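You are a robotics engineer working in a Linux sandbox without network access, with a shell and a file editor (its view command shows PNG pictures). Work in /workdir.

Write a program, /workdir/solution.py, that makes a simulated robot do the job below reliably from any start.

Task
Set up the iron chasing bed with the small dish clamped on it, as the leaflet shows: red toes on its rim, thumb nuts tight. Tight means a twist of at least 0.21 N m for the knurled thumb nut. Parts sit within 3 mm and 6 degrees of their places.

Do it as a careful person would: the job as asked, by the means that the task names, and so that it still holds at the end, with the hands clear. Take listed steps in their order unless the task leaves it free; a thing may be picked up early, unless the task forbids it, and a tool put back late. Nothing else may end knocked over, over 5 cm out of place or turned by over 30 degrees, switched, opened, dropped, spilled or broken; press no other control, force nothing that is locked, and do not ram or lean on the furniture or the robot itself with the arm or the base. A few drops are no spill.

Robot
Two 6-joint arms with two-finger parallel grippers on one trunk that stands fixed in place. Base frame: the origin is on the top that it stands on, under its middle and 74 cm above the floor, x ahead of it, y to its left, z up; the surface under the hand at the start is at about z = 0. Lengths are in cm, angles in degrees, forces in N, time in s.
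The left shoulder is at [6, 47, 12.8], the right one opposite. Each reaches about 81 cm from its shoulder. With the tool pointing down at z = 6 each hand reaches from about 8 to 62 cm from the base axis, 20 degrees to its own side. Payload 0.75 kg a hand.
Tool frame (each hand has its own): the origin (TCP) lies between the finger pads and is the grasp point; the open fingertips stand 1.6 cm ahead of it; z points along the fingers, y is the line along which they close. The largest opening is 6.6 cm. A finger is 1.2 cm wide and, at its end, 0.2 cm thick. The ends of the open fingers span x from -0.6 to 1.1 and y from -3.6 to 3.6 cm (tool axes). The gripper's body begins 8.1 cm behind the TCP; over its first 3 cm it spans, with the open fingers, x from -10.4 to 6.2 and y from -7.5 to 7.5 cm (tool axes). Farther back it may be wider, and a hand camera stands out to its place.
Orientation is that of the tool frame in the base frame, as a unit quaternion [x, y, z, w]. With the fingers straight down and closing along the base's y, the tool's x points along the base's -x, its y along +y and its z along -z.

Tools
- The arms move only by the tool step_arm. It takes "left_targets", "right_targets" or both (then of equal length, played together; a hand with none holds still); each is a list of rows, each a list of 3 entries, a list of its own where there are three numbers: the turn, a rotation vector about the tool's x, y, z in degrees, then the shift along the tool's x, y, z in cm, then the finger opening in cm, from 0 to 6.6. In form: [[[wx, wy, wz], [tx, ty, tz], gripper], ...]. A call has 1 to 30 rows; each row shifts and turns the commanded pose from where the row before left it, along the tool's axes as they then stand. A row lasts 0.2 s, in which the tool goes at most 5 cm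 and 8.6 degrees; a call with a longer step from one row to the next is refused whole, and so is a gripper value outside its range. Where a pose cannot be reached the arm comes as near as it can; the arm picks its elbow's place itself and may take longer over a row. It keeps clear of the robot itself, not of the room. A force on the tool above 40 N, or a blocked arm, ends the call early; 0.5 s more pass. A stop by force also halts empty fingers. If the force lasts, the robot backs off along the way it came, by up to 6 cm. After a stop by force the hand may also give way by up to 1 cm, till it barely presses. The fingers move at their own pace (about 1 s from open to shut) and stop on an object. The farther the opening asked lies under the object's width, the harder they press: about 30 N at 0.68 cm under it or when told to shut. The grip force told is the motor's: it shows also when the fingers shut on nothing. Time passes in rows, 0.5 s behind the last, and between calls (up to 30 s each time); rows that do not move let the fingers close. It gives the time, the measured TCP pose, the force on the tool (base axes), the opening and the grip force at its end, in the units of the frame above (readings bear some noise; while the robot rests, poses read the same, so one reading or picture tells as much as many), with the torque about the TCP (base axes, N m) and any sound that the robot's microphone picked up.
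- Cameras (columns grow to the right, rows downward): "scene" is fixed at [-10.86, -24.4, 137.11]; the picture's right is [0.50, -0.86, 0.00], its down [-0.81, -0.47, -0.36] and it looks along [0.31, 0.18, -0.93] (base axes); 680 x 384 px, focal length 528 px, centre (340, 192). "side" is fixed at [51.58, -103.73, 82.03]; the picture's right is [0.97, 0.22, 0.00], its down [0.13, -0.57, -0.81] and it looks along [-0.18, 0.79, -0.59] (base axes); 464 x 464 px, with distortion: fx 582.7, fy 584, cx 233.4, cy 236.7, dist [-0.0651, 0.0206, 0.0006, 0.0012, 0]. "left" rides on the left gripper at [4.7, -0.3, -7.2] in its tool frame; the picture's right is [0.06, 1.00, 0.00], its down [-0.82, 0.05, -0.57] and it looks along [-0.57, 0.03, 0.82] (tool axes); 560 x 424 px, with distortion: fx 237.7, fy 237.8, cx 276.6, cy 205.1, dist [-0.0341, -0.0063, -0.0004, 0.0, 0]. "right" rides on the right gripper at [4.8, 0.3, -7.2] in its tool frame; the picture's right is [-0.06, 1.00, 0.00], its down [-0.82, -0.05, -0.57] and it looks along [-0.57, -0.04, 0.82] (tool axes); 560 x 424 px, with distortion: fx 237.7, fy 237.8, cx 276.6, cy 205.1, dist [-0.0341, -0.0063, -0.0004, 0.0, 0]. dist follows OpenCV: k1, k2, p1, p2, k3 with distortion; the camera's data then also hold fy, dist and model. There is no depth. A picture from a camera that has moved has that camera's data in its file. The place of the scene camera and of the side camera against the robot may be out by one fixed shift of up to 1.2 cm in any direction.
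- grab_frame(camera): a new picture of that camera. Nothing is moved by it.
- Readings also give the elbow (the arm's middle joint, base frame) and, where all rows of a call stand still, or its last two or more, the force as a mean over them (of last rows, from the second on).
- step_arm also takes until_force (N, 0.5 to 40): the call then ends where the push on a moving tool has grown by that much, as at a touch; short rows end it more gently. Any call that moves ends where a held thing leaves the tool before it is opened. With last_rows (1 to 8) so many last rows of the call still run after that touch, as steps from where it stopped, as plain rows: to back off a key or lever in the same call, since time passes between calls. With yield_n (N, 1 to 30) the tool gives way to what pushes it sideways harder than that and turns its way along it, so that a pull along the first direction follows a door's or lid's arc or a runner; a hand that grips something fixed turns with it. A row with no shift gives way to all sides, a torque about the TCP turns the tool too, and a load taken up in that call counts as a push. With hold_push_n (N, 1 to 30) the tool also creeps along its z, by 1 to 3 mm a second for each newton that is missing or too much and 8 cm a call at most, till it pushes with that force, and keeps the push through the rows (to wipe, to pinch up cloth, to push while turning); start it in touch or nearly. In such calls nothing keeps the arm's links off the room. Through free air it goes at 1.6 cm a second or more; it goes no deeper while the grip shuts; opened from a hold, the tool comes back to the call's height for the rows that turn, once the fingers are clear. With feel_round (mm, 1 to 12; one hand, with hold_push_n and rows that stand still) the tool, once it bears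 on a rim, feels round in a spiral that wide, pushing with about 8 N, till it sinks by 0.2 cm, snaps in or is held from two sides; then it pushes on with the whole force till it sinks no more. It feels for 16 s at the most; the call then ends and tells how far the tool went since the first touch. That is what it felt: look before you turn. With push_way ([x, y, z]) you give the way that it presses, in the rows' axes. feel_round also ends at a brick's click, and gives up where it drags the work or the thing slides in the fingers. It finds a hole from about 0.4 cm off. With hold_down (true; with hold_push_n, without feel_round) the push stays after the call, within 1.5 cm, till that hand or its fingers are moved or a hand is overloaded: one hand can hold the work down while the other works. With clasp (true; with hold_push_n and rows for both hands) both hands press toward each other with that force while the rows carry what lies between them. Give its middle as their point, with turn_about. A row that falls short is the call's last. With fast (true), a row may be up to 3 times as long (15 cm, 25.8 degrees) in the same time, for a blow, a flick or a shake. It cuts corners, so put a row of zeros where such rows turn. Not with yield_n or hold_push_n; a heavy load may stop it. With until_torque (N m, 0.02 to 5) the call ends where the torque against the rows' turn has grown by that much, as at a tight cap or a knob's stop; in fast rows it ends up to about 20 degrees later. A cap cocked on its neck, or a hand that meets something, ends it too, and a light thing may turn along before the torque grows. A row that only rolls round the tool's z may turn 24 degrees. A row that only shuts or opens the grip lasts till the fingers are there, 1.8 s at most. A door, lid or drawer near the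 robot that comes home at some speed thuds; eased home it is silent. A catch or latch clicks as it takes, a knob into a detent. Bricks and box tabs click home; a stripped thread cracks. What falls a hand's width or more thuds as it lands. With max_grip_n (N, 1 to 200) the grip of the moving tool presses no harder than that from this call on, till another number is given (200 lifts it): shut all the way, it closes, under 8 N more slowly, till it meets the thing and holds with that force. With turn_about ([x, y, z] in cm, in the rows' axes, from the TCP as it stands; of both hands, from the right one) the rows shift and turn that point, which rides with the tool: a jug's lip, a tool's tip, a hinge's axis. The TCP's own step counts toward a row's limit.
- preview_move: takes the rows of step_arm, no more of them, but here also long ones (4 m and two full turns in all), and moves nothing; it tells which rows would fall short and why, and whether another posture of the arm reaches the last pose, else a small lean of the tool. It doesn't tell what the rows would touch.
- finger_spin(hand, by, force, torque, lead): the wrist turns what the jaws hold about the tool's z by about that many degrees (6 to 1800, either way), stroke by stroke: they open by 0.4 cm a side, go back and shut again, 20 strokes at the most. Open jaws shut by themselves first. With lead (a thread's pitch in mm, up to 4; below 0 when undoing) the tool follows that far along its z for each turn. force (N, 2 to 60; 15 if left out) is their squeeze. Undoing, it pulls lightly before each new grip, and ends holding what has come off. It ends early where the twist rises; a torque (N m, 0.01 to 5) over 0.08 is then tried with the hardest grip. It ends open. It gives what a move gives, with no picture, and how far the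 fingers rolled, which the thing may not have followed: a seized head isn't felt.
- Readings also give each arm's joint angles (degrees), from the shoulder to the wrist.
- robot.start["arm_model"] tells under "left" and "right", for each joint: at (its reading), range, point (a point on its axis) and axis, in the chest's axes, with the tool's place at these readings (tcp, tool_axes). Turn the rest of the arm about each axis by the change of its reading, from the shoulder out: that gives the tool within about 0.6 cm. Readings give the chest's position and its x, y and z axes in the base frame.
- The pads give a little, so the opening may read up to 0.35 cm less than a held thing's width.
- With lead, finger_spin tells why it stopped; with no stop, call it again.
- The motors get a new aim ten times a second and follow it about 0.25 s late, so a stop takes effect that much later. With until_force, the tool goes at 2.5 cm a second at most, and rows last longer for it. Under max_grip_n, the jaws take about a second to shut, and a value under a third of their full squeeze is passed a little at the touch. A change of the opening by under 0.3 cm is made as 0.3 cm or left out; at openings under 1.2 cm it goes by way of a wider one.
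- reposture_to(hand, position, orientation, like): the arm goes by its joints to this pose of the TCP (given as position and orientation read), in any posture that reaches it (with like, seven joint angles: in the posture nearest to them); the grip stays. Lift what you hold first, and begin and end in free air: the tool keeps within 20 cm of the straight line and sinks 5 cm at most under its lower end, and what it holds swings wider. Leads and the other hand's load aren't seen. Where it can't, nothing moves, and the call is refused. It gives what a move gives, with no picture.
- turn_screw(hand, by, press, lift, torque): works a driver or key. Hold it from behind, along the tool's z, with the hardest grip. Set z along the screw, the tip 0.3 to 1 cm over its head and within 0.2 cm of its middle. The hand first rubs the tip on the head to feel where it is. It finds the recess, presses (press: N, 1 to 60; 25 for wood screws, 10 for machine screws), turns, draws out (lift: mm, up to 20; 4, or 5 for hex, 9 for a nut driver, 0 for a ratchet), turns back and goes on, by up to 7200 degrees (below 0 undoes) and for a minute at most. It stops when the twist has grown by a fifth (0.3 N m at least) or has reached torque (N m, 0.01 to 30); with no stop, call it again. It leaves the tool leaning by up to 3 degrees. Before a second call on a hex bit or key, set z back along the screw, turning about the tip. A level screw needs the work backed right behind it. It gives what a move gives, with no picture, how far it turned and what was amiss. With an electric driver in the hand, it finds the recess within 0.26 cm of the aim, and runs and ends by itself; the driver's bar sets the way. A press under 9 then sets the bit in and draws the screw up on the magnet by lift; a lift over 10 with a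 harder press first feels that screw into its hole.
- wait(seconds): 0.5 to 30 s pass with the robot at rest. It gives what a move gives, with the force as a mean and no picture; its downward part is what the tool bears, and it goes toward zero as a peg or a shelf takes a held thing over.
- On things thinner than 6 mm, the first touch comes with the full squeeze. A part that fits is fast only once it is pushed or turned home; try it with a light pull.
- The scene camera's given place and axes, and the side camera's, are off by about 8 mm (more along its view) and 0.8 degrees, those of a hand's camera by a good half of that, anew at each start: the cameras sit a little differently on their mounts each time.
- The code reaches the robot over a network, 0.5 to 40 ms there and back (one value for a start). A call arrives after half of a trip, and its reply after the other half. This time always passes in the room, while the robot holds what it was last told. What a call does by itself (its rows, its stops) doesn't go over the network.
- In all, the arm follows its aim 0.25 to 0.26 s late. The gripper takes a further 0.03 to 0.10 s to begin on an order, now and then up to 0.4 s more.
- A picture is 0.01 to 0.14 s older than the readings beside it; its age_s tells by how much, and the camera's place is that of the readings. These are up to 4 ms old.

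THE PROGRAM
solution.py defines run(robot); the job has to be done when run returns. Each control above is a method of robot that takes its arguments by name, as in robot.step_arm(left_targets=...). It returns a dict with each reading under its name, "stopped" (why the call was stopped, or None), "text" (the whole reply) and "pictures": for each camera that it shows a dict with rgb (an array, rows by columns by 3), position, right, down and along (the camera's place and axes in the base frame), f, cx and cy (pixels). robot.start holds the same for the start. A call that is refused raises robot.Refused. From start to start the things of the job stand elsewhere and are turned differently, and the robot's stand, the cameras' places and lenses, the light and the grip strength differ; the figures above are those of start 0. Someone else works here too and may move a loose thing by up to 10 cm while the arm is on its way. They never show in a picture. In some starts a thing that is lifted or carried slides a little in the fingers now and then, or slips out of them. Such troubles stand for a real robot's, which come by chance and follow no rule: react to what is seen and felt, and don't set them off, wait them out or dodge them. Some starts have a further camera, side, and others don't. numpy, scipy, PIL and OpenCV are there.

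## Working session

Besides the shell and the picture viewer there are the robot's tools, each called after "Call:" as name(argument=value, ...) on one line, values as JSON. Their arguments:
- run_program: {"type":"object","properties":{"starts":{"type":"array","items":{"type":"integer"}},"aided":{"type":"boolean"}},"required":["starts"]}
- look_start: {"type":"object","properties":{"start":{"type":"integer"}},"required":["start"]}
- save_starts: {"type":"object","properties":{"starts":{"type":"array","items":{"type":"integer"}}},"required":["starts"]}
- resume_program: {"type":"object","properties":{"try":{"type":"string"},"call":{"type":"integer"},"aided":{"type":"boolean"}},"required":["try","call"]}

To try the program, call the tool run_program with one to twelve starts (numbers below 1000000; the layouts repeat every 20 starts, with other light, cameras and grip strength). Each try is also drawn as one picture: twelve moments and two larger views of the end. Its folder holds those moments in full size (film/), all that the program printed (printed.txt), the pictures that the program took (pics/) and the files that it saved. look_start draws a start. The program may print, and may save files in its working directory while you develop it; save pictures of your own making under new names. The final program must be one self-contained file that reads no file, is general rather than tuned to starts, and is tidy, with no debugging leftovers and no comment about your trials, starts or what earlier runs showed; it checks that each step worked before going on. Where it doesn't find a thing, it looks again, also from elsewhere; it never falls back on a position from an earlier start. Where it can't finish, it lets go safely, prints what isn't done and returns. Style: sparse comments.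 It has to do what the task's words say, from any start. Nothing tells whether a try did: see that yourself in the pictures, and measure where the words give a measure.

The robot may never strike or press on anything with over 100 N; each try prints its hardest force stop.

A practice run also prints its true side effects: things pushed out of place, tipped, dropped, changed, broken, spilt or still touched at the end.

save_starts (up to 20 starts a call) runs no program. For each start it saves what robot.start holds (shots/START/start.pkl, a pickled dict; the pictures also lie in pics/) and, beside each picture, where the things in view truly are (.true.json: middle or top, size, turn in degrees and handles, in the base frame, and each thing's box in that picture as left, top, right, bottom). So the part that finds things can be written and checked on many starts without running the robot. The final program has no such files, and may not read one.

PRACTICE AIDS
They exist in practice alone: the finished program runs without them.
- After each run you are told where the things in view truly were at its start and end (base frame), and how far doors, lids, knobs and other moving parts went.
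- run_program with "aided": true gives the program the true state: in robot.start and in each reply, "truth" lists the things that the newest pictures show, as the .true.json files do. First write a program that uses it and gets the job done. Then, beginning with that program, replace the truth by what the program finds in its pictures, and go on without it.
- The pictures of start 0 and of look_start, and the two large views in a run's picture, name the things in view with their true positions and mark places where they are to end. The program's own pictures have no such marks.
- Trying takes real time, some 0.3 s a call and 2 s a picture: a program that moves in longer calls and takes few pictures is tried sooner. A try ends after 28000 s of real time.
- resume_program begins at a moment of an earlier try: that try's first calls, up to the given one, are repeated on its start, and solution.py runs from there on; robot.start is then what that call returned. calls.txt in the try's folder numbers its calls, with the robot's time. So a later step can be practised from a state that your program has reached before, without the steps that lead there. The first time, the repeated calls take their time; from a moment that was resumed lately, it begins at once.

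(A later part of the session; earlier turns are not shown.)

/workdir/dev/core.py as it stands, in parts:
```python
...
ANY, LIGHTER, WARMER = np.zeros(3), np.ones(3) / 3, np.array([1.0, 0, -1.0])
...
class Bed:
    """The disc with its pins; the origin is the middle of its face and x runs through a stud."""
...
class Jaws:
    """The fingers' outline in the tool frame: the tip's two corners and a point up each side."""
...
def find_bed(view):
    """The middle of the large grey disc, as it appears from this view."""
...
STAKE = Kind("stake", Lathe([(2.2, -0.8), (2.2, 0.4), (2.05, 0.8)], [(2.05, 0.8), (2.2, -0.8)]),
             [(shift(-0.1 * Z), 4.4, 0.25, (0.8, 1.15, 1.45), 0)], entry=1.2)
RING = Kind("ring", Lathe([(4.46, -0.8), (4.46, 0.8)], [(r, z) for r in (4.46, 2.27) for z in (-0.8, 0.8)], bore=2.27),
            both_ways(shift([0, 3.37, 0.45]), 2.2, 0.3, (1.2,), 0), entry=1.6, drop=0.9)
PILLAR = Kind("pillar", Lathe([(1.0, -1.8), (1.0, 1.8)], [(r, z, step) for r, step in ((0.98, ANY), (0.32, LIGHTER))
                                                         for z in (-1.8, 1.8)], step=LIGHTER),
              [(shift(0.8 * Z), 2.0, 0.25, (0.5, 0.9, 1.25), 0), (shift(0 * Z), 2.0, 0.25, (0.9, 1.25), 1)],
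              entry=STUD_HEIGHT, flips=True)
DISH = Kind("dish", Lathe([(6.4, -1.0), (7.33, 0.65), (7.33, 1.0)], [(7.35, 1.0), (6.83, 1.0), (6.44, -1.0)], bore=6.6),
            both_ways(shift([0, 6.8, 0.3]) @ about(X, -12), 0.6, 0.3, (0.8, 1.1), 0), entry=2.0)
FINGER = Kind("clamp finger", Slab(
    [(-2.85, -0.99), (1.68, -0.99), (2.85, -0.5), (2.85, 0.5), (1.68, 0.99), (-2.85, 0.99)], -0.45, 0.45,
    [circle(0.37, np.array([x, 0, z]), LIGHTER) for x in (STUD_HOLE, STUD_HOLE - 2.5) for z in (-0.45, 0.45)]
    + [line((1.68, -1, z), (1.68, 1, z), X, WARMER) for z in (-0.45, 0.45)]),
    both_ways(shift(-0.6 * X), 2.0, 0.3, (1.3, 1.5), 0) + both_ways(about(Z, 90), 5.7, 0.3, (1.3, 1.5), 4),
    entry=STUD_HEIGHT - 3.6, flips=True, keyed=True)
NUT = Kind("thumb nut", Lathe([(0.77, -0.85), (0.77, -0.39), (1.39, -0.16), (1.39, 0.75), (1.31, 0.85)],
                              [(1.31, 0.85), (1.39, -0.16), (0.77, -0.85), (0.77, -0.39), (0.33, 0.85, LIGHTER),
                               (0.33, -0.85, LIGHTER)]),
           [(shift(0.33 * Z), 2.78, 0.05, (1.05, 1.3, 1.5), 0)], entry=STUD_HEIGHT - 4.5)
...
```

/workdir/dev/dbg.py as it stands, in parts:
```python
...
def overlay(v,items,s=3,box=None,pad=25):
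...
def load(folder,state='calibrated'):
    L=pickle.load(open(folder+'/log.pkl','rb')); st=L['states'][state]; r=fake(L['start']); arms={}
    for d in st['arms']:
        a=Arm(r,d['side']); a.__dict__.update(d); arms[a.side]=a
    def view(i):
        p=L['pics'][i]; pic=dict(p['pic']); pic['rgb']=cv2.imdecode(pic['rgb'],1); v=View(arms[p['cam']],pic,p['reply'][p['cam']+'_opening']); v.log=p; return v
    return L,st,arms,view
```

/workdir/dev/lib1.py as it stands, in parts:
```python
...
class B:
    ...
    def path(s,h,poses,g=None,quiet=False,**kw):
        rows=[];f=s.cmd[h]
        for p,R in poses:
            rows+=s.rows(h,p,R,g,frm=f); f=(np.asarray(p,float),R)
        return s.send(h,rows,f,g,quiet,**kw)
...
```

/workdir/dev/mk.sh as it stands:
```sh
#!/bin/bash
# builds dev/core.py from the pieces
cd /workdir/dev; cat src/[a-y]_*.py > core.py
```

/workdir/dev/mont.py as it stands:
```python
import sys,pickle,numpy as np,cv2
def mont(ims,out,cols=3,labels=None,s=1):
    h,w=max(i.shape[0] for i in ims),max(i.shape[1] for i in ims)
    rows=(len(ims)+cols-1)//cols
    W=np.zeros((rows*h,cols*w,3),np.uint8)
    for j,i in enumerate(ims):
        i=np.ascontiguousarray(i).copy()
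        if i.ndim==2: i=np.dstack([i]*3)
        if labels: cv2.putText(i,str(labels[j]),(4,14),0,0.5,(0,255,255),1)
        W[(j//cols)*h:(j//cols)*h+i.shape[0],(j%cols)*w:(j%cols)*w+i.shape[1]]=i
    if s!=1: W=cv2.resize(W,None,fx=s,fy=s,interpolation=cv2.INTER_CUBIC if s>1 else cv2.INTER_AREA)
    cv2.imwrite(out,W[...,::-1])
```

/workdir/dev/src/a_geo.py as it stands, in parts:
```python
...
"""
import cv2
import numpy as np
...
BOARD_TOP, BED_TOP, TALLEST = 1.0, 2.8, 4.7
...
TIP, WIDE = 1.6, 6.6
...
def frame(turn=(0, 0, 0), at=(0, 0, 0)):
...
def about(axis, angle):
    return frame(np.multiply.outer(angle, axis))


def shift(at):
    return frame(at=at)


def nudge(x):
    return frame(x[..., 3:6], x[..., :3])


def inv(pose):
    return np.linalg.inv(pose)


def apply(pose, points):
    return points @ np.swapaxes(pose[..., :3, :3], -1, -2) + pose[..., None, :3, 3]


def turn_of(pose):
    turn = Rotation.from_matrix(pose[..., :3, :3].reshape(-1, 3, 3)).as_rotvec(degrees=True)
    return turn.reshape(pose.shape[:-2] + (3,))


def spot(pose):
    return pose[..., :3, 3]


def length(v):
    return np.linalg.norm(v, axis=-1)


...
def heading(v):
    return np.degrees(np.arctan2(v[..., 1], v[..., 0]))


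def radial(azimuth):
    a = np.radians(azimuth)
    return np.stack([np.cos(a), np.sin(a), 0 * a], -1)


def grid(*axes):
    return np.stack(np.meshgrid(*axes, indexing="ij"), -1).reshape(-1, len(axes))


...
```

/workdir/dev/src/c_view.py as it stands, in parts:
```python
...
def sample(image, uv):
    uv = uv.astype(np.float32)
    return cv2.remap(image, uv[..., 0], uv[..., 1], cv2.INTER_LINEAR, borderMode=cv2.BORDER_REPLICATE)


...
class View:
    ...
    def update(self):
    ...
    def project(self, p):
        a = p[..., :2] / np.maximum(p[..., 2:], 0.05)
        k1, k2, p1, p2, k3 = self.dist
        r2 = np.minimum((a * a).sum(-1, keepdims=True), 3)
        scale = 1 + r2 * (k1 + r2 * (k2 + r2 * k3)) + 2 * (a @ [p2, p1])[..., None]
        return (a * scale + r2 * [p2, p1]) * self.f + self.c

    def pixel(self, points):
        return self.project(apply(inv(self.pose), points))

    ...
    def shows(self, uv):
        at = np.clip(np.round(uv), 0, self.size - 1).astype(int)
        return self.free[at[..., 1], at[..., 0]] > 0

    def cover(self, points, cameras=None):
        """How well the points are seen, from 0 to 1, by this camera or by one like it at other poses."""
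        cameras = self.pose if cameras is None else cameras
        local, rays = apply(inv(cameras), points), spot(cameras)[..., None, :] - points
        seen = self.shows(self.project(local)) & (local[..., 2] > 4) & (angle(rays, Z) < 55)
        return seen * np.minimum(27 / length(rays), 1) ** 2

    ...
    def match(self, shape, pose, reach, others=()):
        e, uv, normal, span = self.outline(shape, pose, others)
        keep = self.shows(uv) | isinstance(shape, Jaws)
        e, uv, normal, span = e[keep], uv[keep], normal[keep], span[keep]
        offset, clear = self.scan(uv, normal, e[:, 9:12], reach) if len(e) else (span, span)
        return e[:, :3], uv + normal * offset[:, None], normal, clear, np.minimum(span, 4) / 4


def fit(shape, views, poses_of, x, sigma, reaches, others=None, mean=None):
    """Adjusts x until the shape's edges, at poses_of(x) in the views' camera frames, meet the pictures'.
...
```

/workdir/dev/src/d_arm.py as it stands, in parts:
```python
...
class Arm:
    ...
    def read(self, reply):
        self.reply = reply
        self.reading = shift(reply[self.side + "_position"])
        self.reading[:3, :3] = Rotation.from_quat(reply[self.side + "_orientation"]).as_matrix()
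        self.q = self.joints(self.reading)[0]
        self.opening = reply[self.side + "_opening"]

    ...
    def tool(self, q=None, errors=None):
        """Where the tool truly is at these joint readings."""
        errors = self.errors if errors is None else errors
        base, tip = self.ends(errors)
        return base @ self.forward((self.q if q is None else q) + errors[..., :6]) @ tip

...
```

```bash
cd /workdir; cat > /tmp/c116.py <<'E'
import sys; sys.path.insert(0,'/workdir/dev')
from dbg import *
L,st,arms,view=load('/workdir/runs/010_start116')
ims=[]
for side in('left','right'):
    a=arms[side]; idx=[i for i,p in enumerate(L['pics'][:19]) if p['cam']==side]; vs=[view(i) for i in idx]
    d=inv(a.told_mount)@a.mount; print(side,idx,spot(d),turn_of(d))
    for v in vs[1:5]: ims.append(overlay(v,[(Jaws(6.6),inv(a.mount)),(Bed(),inv(v.pose)@st['bed'])],1))
mont(ims,'/tmp/m.png',4,s=.85)
E
python3 /tmp/c116.py; for s in 102 103 105 107 109 110 112 113 117; do python3 - <<E
import sys; sys.path.insert(0,'/workdir/dev')
from dbg import *
L,st,arms,view=load('/workdir/runs/010_start$s')
print($s,[(spot(inv(a.told_mount)@a.mount),turn_of(inv(a.told_mount)@a.mount)) for a in arms.values()])
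E
done
```

```text
left [0, 1, 2, 3, 4, 5, 6, 7, 8, 9, 10] [-0.34 -0.27  1.03] [-4.66  4.14 -0.25]
right [11, 12, 13, 14, 15, 16, 17, 18] [-0.32  0.35  0.14] [ 0.41 -0.05  0.39]
102 [(array([-0.09,  0.45, -0.13]), array([-0.28,  0.54,  0.25])), (array([ 0.16,  0.24, -0.37]), array([-0.11, -0.44,  0.12]))]
103 [(array([ 0.09, -0.17,  0.76]), array([-0.07,  0.3 , -0.07])), (array([-0.23,  0.53, -0.9 ]), array([ 0.06, -0.14, -0.05]))]
105 [(array([-0.05,  0.24, -0.02]), array([0.08, 0.2 , 0.34])), (array([-0.44,  0.18,  0.33]), array([-0.07, -0.38,  0.02]))]
107 [(array([ 0.43, -0.3 ,  0.14]), array([ 0.08,  0.23, -0.1 ])), (array([-0.06,  0.37, -0.14]), array([ 0.27, -0.29, -0.09]))]
109 [(array([-0.16, -0.07, -0.38]), array([0.25, 0.85, 0.06])), (array([-0.03,  0.21, -0.38]), array([0.49, 0.19, 0.36]))]
110 [(array([-0.15, -0.16, -0.34]), array([-0.13,  0.29, -0.11])), (array([ 0.29, -0.15, -0.02]), array([0.37, 0.43, 0.16]))]
112 [(array([0.14, 0.27, 0.15]), array([ 0.28,  0.22, -0.05])), (array([-0.09,  0.4 , -0.64]), array([0.68, 0.02, 0.18]))]
113 [(array([ 0.05, -0.08, -1.27]), array([ 0.63,  0.82, -0.32])), (array([-0.13,  0.29,  1.34]), array([ 0.09,  1.74, -1.4 ]))]
117 [(array([0.39, 0.37, 0.13]), array([ 0.36,  0.36, -0.13])), (array([ 0.34, -0.18,  0.73]), array([-0.07,  0.04,  0.17]))]
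```

View /tmp/m.png

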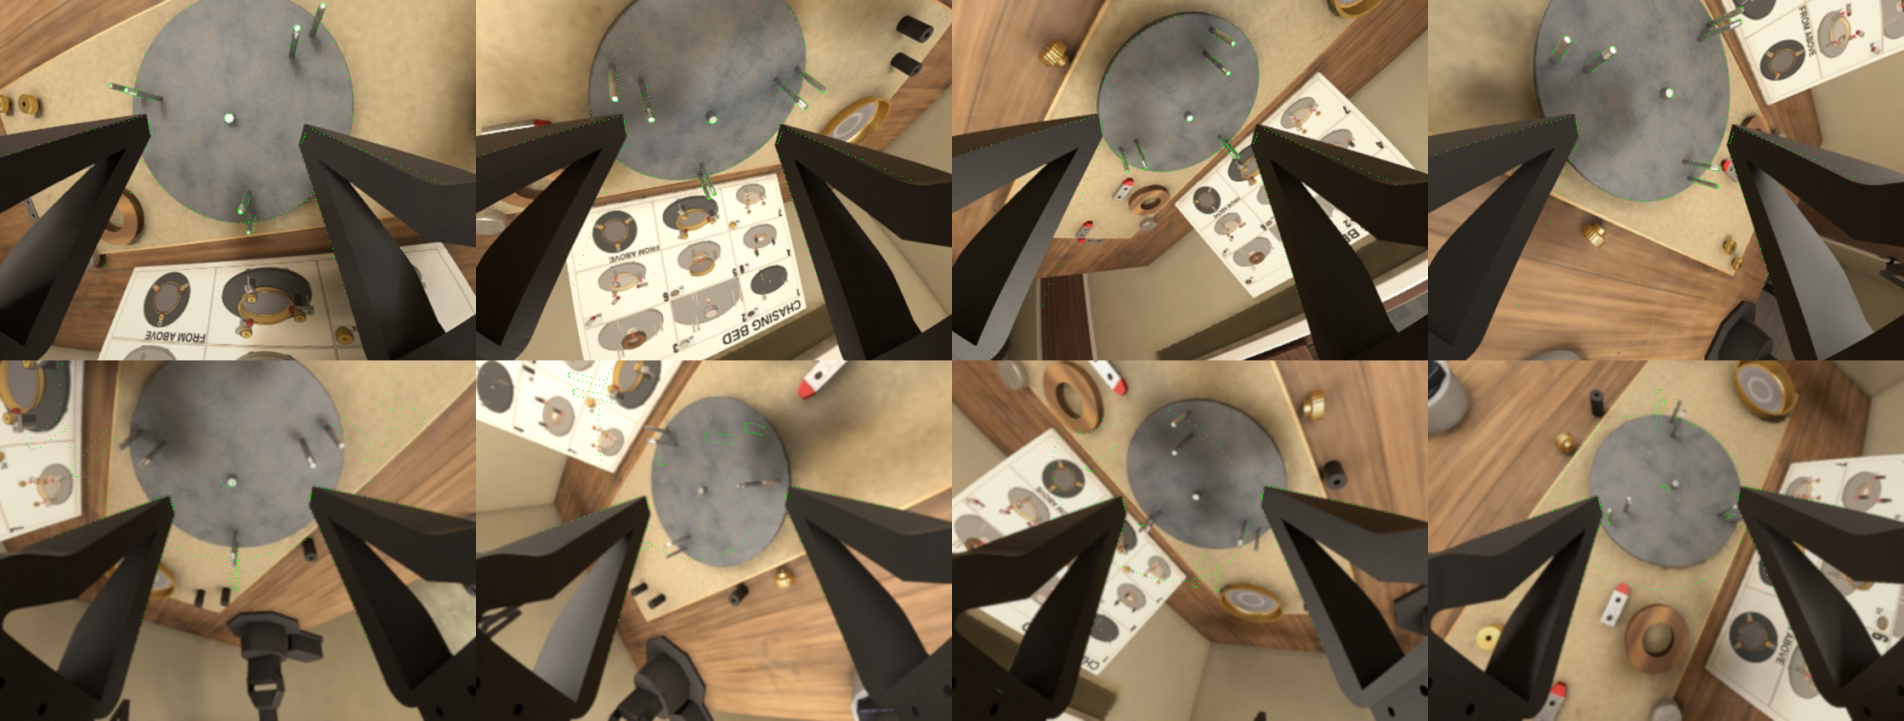

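```bash
cd /workdir; cat > /tmp/c2.py <<'E'
import sys; sys.path.insert(0,'/workdir/dev')
from dbg import *
import glob,copy
for f in ['010_start116','010_start113','010_start112']:
  L,st,arms,view=load('/workdir/runs/'+f)
  for side in('left','right'):
    a=arms[side]; idx=[i for i,p in enumerate(L['pics'][:19]) if p['cam']==side]; a.errors=a.errors*0; vs=[view(i) for i in idx]
    print(f,side,[(tuple((find_bed(v)[0]-spot(st['bed']))[:2].round().astype(int).tolist()),round(float(find_bed(v)[1]),2)) for v in vs])
    v=copy.copy(vs[0]); v.image=np.exp(np.mean([np.log(u.image+10) for u in vs],0)).astype(np.float32)-10
    po=lambda x:inv(a.told_mount@nudge(x))[:,None]
    r=[fit(Jaws(WIDE),[v],po,[*s,0,0,0],[.6]*3+[.4]*3,(16,10,6,3,2,2),mean=np.zeros(6)) for s in grid([-.4,.4],[-.4,.4],[-1,0,1])]
    r.sort(key=lambda t:-t[1]); print('   ',r[0][0],[round(t[1],2) for t in r])
E
python3 /tmp/c2.py
```

```text
010_start116 left [((2, 1), 0.3), ((1, 1), 0.31), ((2, 3), 0.27), ((31, -14), 0.27), ((-1, -1), 0.3), ((-2, -2), 0.28), ((-7, -5), 0.18), ((-5, 2), 0.25), ((0, 2), 0.31), ((-5, -2), 0.21), ((-3, 3), 0.3)]
    [ 0.43  0.6   1.03  0.02  0.06 -0.19] [np.float64(0.9), np.float64(0.47), np.float64(0.45), np.float64(0.34), np.float64(0.26), np.float64(0.25), np.float64(0.24), np.float64(0.24), np.float64(0.24), np.float64(0.22), np.float64(0.05), np.float64(0.04)]
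010_start116 right [((2, -1), 0.26), ((2, 1), 0.3), ((0, 3), 0.24), ((31, 18), 0.26), ((1, -1), 0.29), ((28, -12), 0.27), ((29, -11), 0.28), ((3, 0), 0.28)]
    [-0.31  0.34  0.15  0.36 -0.06  0.39] [np.float64(0.91), np.float64(0.91), np.float64(0.91), np.float64(0.61), np.float64(0.59), np.float64(0.46), np.float64(0.46), np.float64(0.43), np.float64(0.37), np.float64(0.24), np.float64(0.24), np.float64(0.24)]
010_start113 left [((0, 0), 0.3), ((0, -1), 0.3), ((0, -1), 0.28), ((1, 0), 0.31), ((1, 0), 0.29), ((0, -1), 0.32), ((0, -1), 0.32), ((1, 0), 0.28), ((1, 0), 0.28), ((31, -18), 0.27), ((0, -1), 0.31)]
    [ 0.11 -0.11 -1.25  0.5   0.5  -0.3 ] [np.float64(0.9), np.float64(0.9), np.float64(0.74), np.float64(0.74), np.float64(0.53), np.float64(0.53), np.float64(0.53), np.float64(0.36), np.float64(0.33), np.float64(0.2), np.float64(0.15), np.float64(0.13)]
010_start113 right [((0, -1), 0.3), ((1, -1), 0.3), ((2, 0), 0.28), ((1, 0), 0.31), ((1, -2), 0.3), ((1, -2), 0.3), ((1, 0), 0.33), ((2, -2), 0.29)]
    [ 0.26  0.49  1.18  0.26 -0.42  0.06] [np.float64(0.85), np.float64(0.36), np.float64(0.28), np.float64(0.27), np.float64(0.27), np.float64(0.25), np.float64(0.23), np.float64(0.22), np.float64(0.22), np.float64(0.05), np.float64(0.05), np.float64(0.04)]
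010_start112 left [((1, -2), 0.3), ((0, -2), 0.33), ((-1, -2), 0.35), ((-1, -1), 0.33), ((1, -2), 0.27), ((0, -2), 0.31), ((0, -1), 0.31), ((1, -1), 0.29), ((-1, -1), 0.32), ((-1, -1), 0.32), ((2, -1), 0.27)]
    [ 0.15  0.26  0.16  0.25  0.17 -0.06] [np.float64(0.92), np.float64(0.92), np.float64(0.92), np.float64(0.92), np.float64(0.64), np.float64(0.59), np.float64(0.56), np.float64(0.55), np.float64(0.47), np.float64(0.46), np.float64(0.28), np.float64(0.25)]
010_start112 right [((-1, -3), 0.27), ((1, -3), 0.28), ((3, -3), 0.29), ((0, -2), 0.29), ((0, -3), 0.32), ((2, -3), 0.33), ((1, -4), 0.31), ((-2, -3), 0.27)]
    [-0.09  0.38 -0.62  0.57 -0.02  0.19] [np.float64(0.88), np.float64(0.88), np.float64(0.88), np.float64(0.56), np.float64(0.56), np.float64(0.56), np.float64(0.54), np.float64(0.54), np.float64(0.44), np.float64(0.44), np.float64(0.35), np.float64(0.27)]
```

```bash
cd /workdir; cat > dev/src/e_calib.py <<'E'


# ---------------------------------------------------------------- calibration

def find_bed(view, near, within):
    """The middle of the large dark grey disc as it appears from this view, and its contrast."""
    steps = np.arange(-within - 15, within + 15.1, 0.5)
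    points = (near * [1, 1, 0] + grid(steps, steps, [BED_TOP])).reshape(len(steps), len(steps), 3)
    uv = view.pixel(points)
    seen, colour = np.float32(view.shows(uv)), np.log(sample(view.image, uv) + 10)
    tone = np.float32(np.clip(colour @ WARMER, -0.2, 0.6) + 0.3 * colour @ LIGHTER)
    r = length(grid(*[np.arange(-15, 15.1, 0.5)] * 2)).reshape(61, 61)
    means, shares = [], []
    for band in ((r > 8) & (r < 11.7), (r > 12.7) & (r < 14.7)):
        kernel = np.float32(band / band.sum())
        shares.append(cv2.filter2D(seen, -1, kernel))
        means.append(cv2.filter2D(seen * tone, -1, kernel) / (shares[-1] + 1e-3))
    score = ((means[1] - means[0]) * np.minimum(np.minimum(*shares) / 0.5, 1) ** 2)[30:-30, 30:-30]
    return points[30:-30, 30:-30].reshape(-1, 3)[score.argmax()], score.max()


def fit_mount(arm, views):
    """Finds how the camera sits on the hand from the fingers' outline, with the background averaged away."""
    def poses_of(x):
        return inv(arm.told_mount @ nudge(x))[:, None]

    blend = copy.copy(views[0])
    blend.image = np.exp(np.mean([np.log(view.image + 10) for view in views], 0)) - 10
    steps = np.linspace(-0.8, 0.8, 5)
    tries = [fit(Jaws(WIDE), [blend], poses_of, [*start, 0, 0, 0], [0.6] * 3 + [0.4] * 3, (12, 8, 5, 3, 2, 2), mean=np.zeros(6))
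             for start in grid(steps, steps, 2 * steps)]
    x, share = max(tries, key=lambda t: t[1])[:2]
    arm.mount = arm.told_mount @ nudge(x)
    return share


def calibrate(arm, views, bed, bed_known):
    """Fits the arm's errors, and the bed's pose unless it is known, to pictures of the bed."""
    q, n = np.array([v.q for v in views]), len(arm.SPREAD)
    sigma = np.r_[arm.SPREAD, [1e-4] * 3 if bed_known else [5, 5, 20]]

    def bed_at(x):
        return shift(x[..., n:] * [1, 1, 0]) @ bed @ about(Z, x[..., -1])

    def poses_of(x):
        return inv(arm.tool(q, x[:, None, :n]) @ arm.mount) @ bed_at(x)[:, None]

    def miss(x):
        error = views[0].project(spot(poses_of(x[None])[0])) - middles
        return np.r_[error.ravel() / 5, x / sigma]

    def evidence(turn):
        matches = [v.match(Bed(), pose @ about(Z, turn), 2) for v, pose in zip(views, poses_of(x[None])[0])]
        return sum((clear * weight).sum() for *_, clear, weight in matches)

    middles = np.array([v.pixel(find_bed(v, spot(bed), 11)[0][None])[0] for v in views])
    x, zero = least_squares(miss, np.zeros(n + 3), loss="soft_l1", x_scale=sigma).x, np.zeros(n + 3)
    x = fit(Bed(False), views, poses_of, x, sigma, (16, 12, 8, 5, 3, 2), mean=zero)[0]
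    if not bed_known:
        x[-1] = zero[-1] = x[-1] + max(range(-60, 60), key=evidence)
    tries = []
    for t in (0, -1.2, 1.2, -2.4, 2.4, -4, 4) if bed_known else (0,):
        turned = x.copy()
        turned[0] += t
        turned[6:8] += (spot(bed) - arm.shoulder - about(Z, t)[:3, :3] @ (spot(bed) - arm.shoulder))[:2]
        tries.append(fit(Bed(), views, poses_of, turned, sigma, (4, 3, 2, 2), mean=zero))
    x, share = max(tries, key=lambda t: t[1])[:2]
    arm.errors = x[:n]
    for view in views:
        view.update()
    face = apply(bed_at(x), 6 * radial(np.arange(0, 360, 10)))
    arm.grey = np.median([np.log(sample(v.image, v.pixel(face)[None])[0] + 10) for v in views], (0, 1))
    return bed_at(x), share


def square_up(left, right, bed):
    """Turns the calibrated world about the left shoulder, so that the right one lies where it was told."""
    span = right.shoulder - left.shoulder
    turn = heading(span) - heading(span + right.errors[6:9])
    right.errors[6:9] = about(Z, turn)[:3, :3] @ (span + right.errors[6:9]) - span
    for arm in (left, right):
        arm.errors[0] += turn
        arm.errors[9:11] = about(Z, turn)[:2, :2] @ arm.errors[9:11]
    pivot = shift(left.shoulder + left.errors[6:9])
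    return pivot @ about(Z, turn) @ inv(pivot) @ bed
E
sed -i 's/^import cv2/import copy\n\nimport cv2/' dev/src/a_geo.py; dev/mk.sh
cat > dev/recal.py <<'E'
import sys; sys.path.insert(0,'/workdir/dev')
from dbg import *
for f in sys.argv[1:]:
  L,st,arms,view=load('/workdir/runs/'+f); t=time.time()
  ncal=max(i for i,p in enumerate(L['pics']) if p['n']<=st['n'])+1; first=ncal-18
  for a in arms.values(): a.errors=a.errors*0; a.mount=a.told_mount
  m,c=find_bed(view(first-1),np.array([33,5,0.]),22); bed=shift(m); out=[f,m[:2],round(float(c),2)]
  for side in('left','right'):
    a=arms[side]; vs=[view(i) for i in range(first,ncal) if L['pics'][i]['cam']==side]
    sm=fit_mount(a,vs); [v.update() for v in vs]; cs=[find_bed(v,spot(bed),11)[1] for v in vs]; bed,sh=calibrate(a,vs,bed,side=='right'); out+=[side,round(float(sm),2),round(float(sh),2),round(float(min(cs)),2),a.errors[11:],a.grey]
  bed=square_up(arms['left'],arms['right'],bed); tb=[t for t in L['pics'][0]['truth'] if 'bed' in t['name']][0]
  print(*out,'bed d',(spot(bed)-tb['centre'])[:2],round(float((turn_of(bed)[2]-tb['yaw']-90+60)%120-60),1),arms['right'].errors[6:9],round(time.time()-t))
  st=dict(st,bed=bed,arms=[{k:v for k,v in a.__dict__.items() if k not in('robot','load','view')} for a in arms.values()],tb=(np.array(tb['centre']),tb['yaw']))
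  L['states']['recal']=st; pickle.dump(L,open('/workdir/runs/'+f+'/log.pkl','wb'))
E
cd runs; export OMP_NUM_THREADS=1; (python3 ../dev/recal.py 010_start10[2-7] 010_start109 &  python3 ../dev/recal.py 010_start11*; wait)
```

```text
010_start102 [30.5  5.5] 0.39 left 0.92 0.62 0.37 [-0.    0.02  0.15 -0.17 -0.46] [4.73 4.78 4.75] right 0.92 0.64 0.38 [-0.02  0.06  0.19 -0.03 -0.4 ] [4.62 4.65 4.64] bed d [ 0.8  -0.11] -0.5 [-0.    0.16  0.13] 4
010_start103 [37.  9.] 0.35 left 0.87 0.49 0.31 [-0.02  0.02  0.16  0.16 -0.44] [4.99 4.94 4.86] right 0.91 0.6 0.28 [-0.07  0.04  0.11 -0.08 -0.44] [4.94 4.91 4.87] bed d [ 0.22 -0.37] -0.7 [-0.    0.03  0.06] 4
010_start105 [30.   5.5] 0.36 left 0.92 0.57 0.24 [ 0.08 -0.04  0.15  0.04 -0.37] [4.8  4.8  4.78] right 0.91 0.58 0.37 [ 0.07 -0.01  0.13 -0.03 -0.28] [4.72 4.72 4.71] bed d [0.04 0.11] -0.2 [0.   0.22 0.03] 4
010_start107 [30.  4.] 0.36 left 0.91 0.49 0.33 [-0.11  0.08  0.12  0.1  -0.41] [4.95 4.92 4.92] right 0.87 0.52 0.33 [-0.05 -0.01  0.15 -0.07 -0.35] [4.97 4.92 4.89] bed d [ 0.78 -0.28] -0.8 [-0.   -0.11  0.1 ] 4
010_start109 [30.5 11.5] 0.39 left 0.9 0.52 0.22 [ 0.08  0.02  0.11 -0.12 -0.41] [4.83 4.8  4.73] right 0.89 0.51 0.32 [ 0.1   0.06  0.14 -0.1  -0.54] [4.77 4.74 4.68] bed d [ 0.9  -0.39] -0.6 [-0.   -0.05  0.08] 4
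010_start110 [31.   2.5] 0.38 left 0.92 0.58 0.36 [-0.08 -0.08  0.1   0.04 -0.48] [4.92 4.9  4.86] right 0.92 0.63 0.27 [-0.04 -0.06  0.25 -0.22 -0.38] [4.9  4.85 4.8 ] bed d [-0.03  0.07] 0.1 [ 0.   -0.38  0.06] 4
010_start112 [35. 10.] 0.35 left 0.92 0.56 0.3 [ 0.04  0.05  0.12  0.1  -0.36] [5.01 4.99 4.97] right 0.88 0.5 0.32 [ 0.08  0.09  0.06 -0.25 -0.39] [4.91 4.9  4.88] bed d [-0.05  0.48] 1.0 [-0.   -0.59 -0.17] 4
010_start113 [30. 11.] 0.35 left 0.9 0.6 0.29 [-0.08 -0.05  0.12 -0.27 -0.19] [5.13 5.11 5.08] right 0.85 0.51 0.35 [-0.07 -0.06  0.12 -0.1  -0.48] [4.97 4.94 4.88] bed d [0.11 0.23] 0.2 [ 0.   -0.11  0.03] 4
010_start116 [34.  8.] 0.35 left 0.9 0.63 0.31 [ 0.08 -0.    0.16  0.17 -0.4 ] [5.01 4.97 4.9 ] right 0.91 0.45 0.29 [ 0.07  0.01 -0.09 -0.37 -0.59] [4.94 4.91 4.84] bed d [-0.06 -0.04] -0.4 [-0.    0.23 -0.45] 4
010_start117 [36.5  7. ] 0.37 left 0.92 0.6 0.32 [ 0.04 -0.05  0.15 -0.02 -0.24] [4.9  4.89 4.84] right 0.93 0.57 0.35 [ 0.03 -0.05  0.17 -0.08 -0.46] [4.93 4.92 4.86] bed d [-0.28  0.01] -0.4 [0.   0.19 0.16] 4
```

```bash
cd /workdir; python3 - <<'E'
import sys; sys.path.insert(0,'/workdir/dev')
from dbg import *
c=apply(frame([0,-.41,0],[0,0,.14]),Jaws.corners).round(3).tolist(); print(c)
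import re
s=open('dev/src/b_shapes.py').read(); s=re.sub(r'corners = np.array\(\[\[0.834.*\n',f'corners = np.array({c})\n',s); open('dev/src/b_shapes.py','w').write(s)
E
dev/mk.sh; cd runs; export OMP_NUM_THREADS=1; (python3 ../dev/recal.py 010_start10[2-7] 010_start109 &  python3 ../dev/recal.py 010_start11*; wait) | cut -c1-20,35-
cat > /tmp/c3.py <<'E'
import sys; sys.path.insert(0,'/workdir/dev')
from dbg import *
for f in sys.argv[1:]:
  L,st,arms,view=load('/workdir/runs/010_start'+f,'recal'); out=[]
  for i in range(1,19):
    v=view(i); x,s,am,_=fit(Bed(),[v],lambda x:(inv(v.pose)@st['bed']@nudge(x))[:,None],np.zeros(6),[1e-4]*6,(2,))
    x,s2,am,_=fit(Bed(),[v],lambda x:(inv(v.pose)@st['bed']@nudge(x))[:,None],np.zeros(6),[.3]*3+[.5]*3,(6,4,2,2)); out.append(f'{s:.2f}/{s2:.2f}/{length(x[:3]):.2f}')
  print(f,*out)
E
python3 /tmp/c3.py 116 112 107 103 109
```

```text
[[0.822, 0.032, 1.793], [-0.176, 0.0, 1.712], [1.788, 2.333, -3.199], [-2.537, 0.669, -4.73]]
010_start102 [30.5   0.91 0.62 0.36 [-0.    0.02  0.02 -0.18 -0.14] [4.73 4.78 4.75] right 0.92 0.64 0.39 [-0.02  0.06  0.06 -0.03 -0.09] [4.62 4.65 4.64] bed d [ 0.81 -0.11] -0.5 [-0.    0.15  0.15] 4
010_start103 [37.  9.87 0.49 0.31 [-0.02  0.02  0.03  0.17 -0.1 ] [4.99 4.94 4.86] right 0.9 0.6 0.28 [-0.06  0.04 -0.01 -0.08 -0.15] [4.94 4.91 4.87] bed d [ 0.22 -0.36] -0.7 [-0.    0.03  0.08] 4
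010_start105 [30.    0.92 0.57 0.25 [ 0.08 -0.04  0.01  0.05 -0.05] [4.8  4.8  4.78] right 0.91 0.58 0.37 [ 0.07 -0.02  0.01 -0.05  0.04] [4.72 4.72 4.71] bed d [0.05 0.11] -0.2 [0.   0.21 0.05] 4
010_start107 [30.  4.91 0.49 0.33 [-0.1   0.07 -0.    0.09 -0.09] [4.95 4.92 4.92] right 0.87 0.52 0.33 [-0.05 -0.01  0.02 -0.06 -0.06] [4.97 4.92 4.89] bed d [ 0.78 -0.27] -0.8 [ 0.   -0.12  0.12] 4
010_start109 [30.5 1 0.9 0.52 0.22 [ 0.08  0.02 -0.02 -0.12 -0.12] [4.83 4.8  4.73] right 0.9 0.51 0.33 [ 0.1   0.06  0.02 -0.08 -0.23] [4.77 4.74 4.68] bed d [ 0.91 -0.39] -0.6 [ 0.   -0.05  0.11] 4
010_start110 [31.    0.92 0.58 0.36 [-0.07 -0.08 -0.03  0.04 -0.18] [4.92 4.9  4.86] right 0.92 0.63 0.28 [-0.04 -0.06  0.13 -0.22 -0.08] [4.9  4.85 4.8 ] bed d [-0.01  0.08] 0.1 [ 0.   -0.37  0.07] 4
010_start112 [35. 10.92 0.56 0.3 [ 0.04  0.05 -0.02  0.1  -0.04] [5.01 4.99 4.97] right 0.89 0.51 0.31 [ 0.09  0.09 -0.01 -0.25 -0.11] [4.91 4.9  4.88] bed d [-0.03  0.5 ] 1.0 [-0.   -0.63 -0.1 ] 5
010_start113 [30. 11.91 0.6 0.29 [-0.08 -0.05 -0.   -0.27  0.08] [5.13 5.11 5.08] right 0.85 0.51 0.35 [-0.07 -0.06  0.01 -0.1  -0.14] [4.97 4.94 4.88] bed d [0.1  0.22] 0.2 [ 0.   -0.13  0.06] 4
010_start116 [34.  8.9 0.62 0.31 [ 0.08 -0.    0.03  0.18 -0.07] [5.01 4.97 4.9 ] right 0.91 0.45 0.3 [ 0.07  0.01 -0.2  -0.38 -0.29] [4.94 4.91 4.84] bed d [-0.05 -0.04] -0.4 [ 0.    0.21 -0.41] 4
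010_start117 [36.5   0.93 0.6 0.32 [ 0.05 -0.05  0.02 -0.01  0.07] [4.9  4.89 4.84] right 0.92 0.57 0.35 [ 0.03 -0.05  0.05 -0.08 -0.13] [4.93 4.92 4.86] bed d [-0.27  0.01] -0.4 [-0.    0.19  0.18] 4
116 0.65/0.65/0.01 0.62/0.63/0.01 0.62/0.62/0.04 0.61/0.63/0.02 0.63/0.64/0.01 0.62/0.64/0.08 0.60/0.60/0.01 0.62/0.64/0.02 0.60/0.63/0.08 0.59/0.60/0.05 0.51/0.57/0.10 0.46/0.51/0.06 0.45/0.53/0.11 0.37/0.56/0.12 0.49/0.55/0.04 0.38/0.45/0.05 0.42/0.53/0.07 0.43/0.58/0.10
112 0.57/0.62/0.04 0.57/0.58/0.03 0.56/0.58/0.05 0.54/0.58/0.06 0.52/0.53/0.03 0.57/0.59/0.01 0.53/0.54/0.04 0.56/0.57/0.02 0.53/0.55/0.02 0.55/0.58/0.09 0.51/0.52/0.02 0.46/0.49/0.06 0.52/0.52/0.01 0.47/0.50/0.03 0.46/0.48/0.02 0.51/0.52/0.02 0.51/0.53/0.05 0.53/0.54/0.07
107 0.23/0.58/0.15 0.44/0.51/0.05 0.55/0.56/0.04 0.48/0.57/0.08 0.56/0.58/0.03 0.56/0.57/0.03 0.55/0.58/0.05 0.46/0.51/0.06 0.52/0.57/0.06 0.55/0.58/0.06 0.52/0.52/0.03 0.54/0.54/0.01 0.49/0.51/0.05 0.53/0.56/0.04 0.51/0.52/0.05 0.46/0.47/0.03 0.50/0.52/0.04 0.53/0.56/0.06
103 0.43/0.45/0.02 0.45/0.50/0.05 0.46/0.48/0.05 0.53/0.54/0.02 0.50/0.52/0.08 0.47/0.50/0.08 0.45/0.47/0.03 0.52/0.52/0.03 0.53/0.53/0.02 0.53/0.54/0.04 0.56/0.57/0.03 0.53/0.54/0.03 0.58/0.59/0.04 0.60/0.60/0.01 0.61/0.62/0.05 0.59/0.60/0.04 0.64/0.64/0.02 0.60/0.61/0.04
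109 0.53/0.54/0.04 0.54/0.56/0.03 0.57/0.59/0.06 0.56/0.58/0.06 0.52/0.55/0.04 0.53/0.55/0.01 0.52/0.54/0.02 0.13/0.61/0.40 0.59/0.60/0.01 0.60/0.60/0.01 0.56/0.56/0.01 0.47/0.59/0.13 0.47/0.49/0.02 0.52/0.53/0.03 0.36/0.57/0.09 0.54/0.56/0.03 0.54/0.57/0.05 0.57/0.61/0.04
```

```bash
cd /workdir; cat > /tmp/c4.py <<'E'
import sys; sys.path.insert(0,'/workdir/dev')
from dbg import *
for f,ii in(('109',(7,8,9,12,15)),('107',(1,2,3))):
  L,st,arms,view=load('/workdir/runs/010_start'+f,'recal')
  for i in ii:
    v=view(i); a=v.arm; a.read(v.log['reply']); 
    x,s2,am,_=fit(Bed(),[v],lambda x:(inv(v.pose)@st['bed']@nudge(x))[:,None],np.zeros(6),[.3]*3+[.5]*3,(6,4,2,2))
    print(f,i,v.q.round(1),v.q-a.q,v.log['pic'].get('age_s'),x)
E
python3 /tmp/c4.py
```

```text
109 7 [-51.8  38.4  49.7   0.6 103.4  64.1] [-0.11 -0.32  0.57  0.09 -0.37 -0.13] 0.123 [-0.    0.01  0.01 -0.09 -0.25  0.06]
109 8 [-31.   49.7  27.8 -20.5 121.5  73.9] [-0.04 -0.6   0.94  0.1  -0.52  0.19] 0.113 [ 0.15 -0.32  0.2  -0.1  -0.1   0.18]
109 9 [-25.2   8.4  90.  -26.5  84.8  36.1] [-0.08 -0.12  0.11 -0.04 -0.12 -0.06] 0.112 [-0.   -0.    0.01  0.12 -0.09 -0.02]
109 12 [ 46.7  32.9  58.9  36.5  66.1 115.7] [ 0.07 -0.22  0.43 -0.05 -0.43 -0.09] 0.125 [-0.02  0.03  0.12 -0.13 -0.01  0.05]
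109 15 [ 62.3  52.8  25.9   0.3  89.4 -31.9] [ 0.12  0.53 -1.06 -0.12  0.64  0.08] 0.118 [ 0.08  0.01  0.04  0.11 -0.11  0.07]
107 1 [-46.4  56.1  22.2 -23.3 117.2 -26.9] [-0.   -0.25  0.41 -0.03 -0.21  0.08] 0.032 [-0.02 -0.14  0.05 -0.09  0.15 -0.07]
107 2 [-77.   57.3  24.1  22.4 116.1 -36.5] [ 0.04 -0.18  0.35 -0.2  -0.13 -0.07] 0.039 [-0.05  0.02 -0.   -0.15  0.21 -0.1 ]
107 3 [-85.8  17.5  77.8  26.8  85.1 -30.4] [ 0.07 -0.14  0.16 -0.19 -0.02  0.17] 0.047 [-0.02  0.    0.03 -0.01  0.16 -0.08]
```

```bash
cd /workdir; cat >> dev/dbg.py <<'E'
def world(st,t):
    c,yaw=st['tb']; d=(turn_of(st['bed'])[2]-(yaw+90)+60)%120-60
    return shift(spot(st['bed'])*[1,1,0])@about(Z,d)@shift(np.array(t['centre'])-c*[1,1,0])@about(Z,t['yaw'])
NAMES={'stake':STAKE,'ring':RING,'pillar':PILLAR,'dish':DISH,'finger':FINGER,'nut':NUT}
LOGS=['010_start%d'%n for n in(102,103,105,107,109,110,112,113,116,117)]
def truths(L,upto):
    T={}
    for p in [dict(truth=L['start']['truth'])]+L['pics'][:upto]:
        for t in p['truth'] or []: T[t['name'],tuple(np.round(np.array(t['centre'])/2))]=t
    return list(T.values())
E
cat > /tmp/s1.py <<'E'
import sys; sys.path.insert(0,'/workdir/dev')
from dbg import *
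ims=[]
for f in LOGS[0::2]:
    L,st,arms,view=load('/workdir/runs/'+f,'recal'); n=L['states']['surveyed']['n']; vs=[view(i) for i,p in enumerate(L['pics']) if p['n']<=n]
    xs,ys=np.arange(62,3,-.2),np.arange(54,-50,-.2); P=grid(xs,ys,[1.6]).reshape(len(xs),len(ys),3)
    C=[];W=[]
    for v in vs:
        C.append(np.log(sample(v.image,v.pixel(P))+10)-(v.arm.grey-v.arm.grey.mean())); W.append(v.cover(P.reshape(-1,3)).reshape(P.shape[:2])**2)
    C=np.array(C);W=np.array(W)[...,None]; M=(C*W).sum(0)/(W.sum(0)+1e-6)
    ims.append(np.clip(np.exp(M)-10,0,255).astype(np.uint8))
    F=np.dstack([(M[...,0]-M[...,1])*400,(M[...,1]-(M[...,0]+M[...,2])/2)*700+60,(M[...,0]-M[...,2])*150]); 
    ims+= [np.clip(F[...,i],0,255).astype(np.uint8) for i in(0,1)]
mont(ims,'/tmp/m.png',3)
E
python3 /tmp/s1.py
```

```text
(no output)
```

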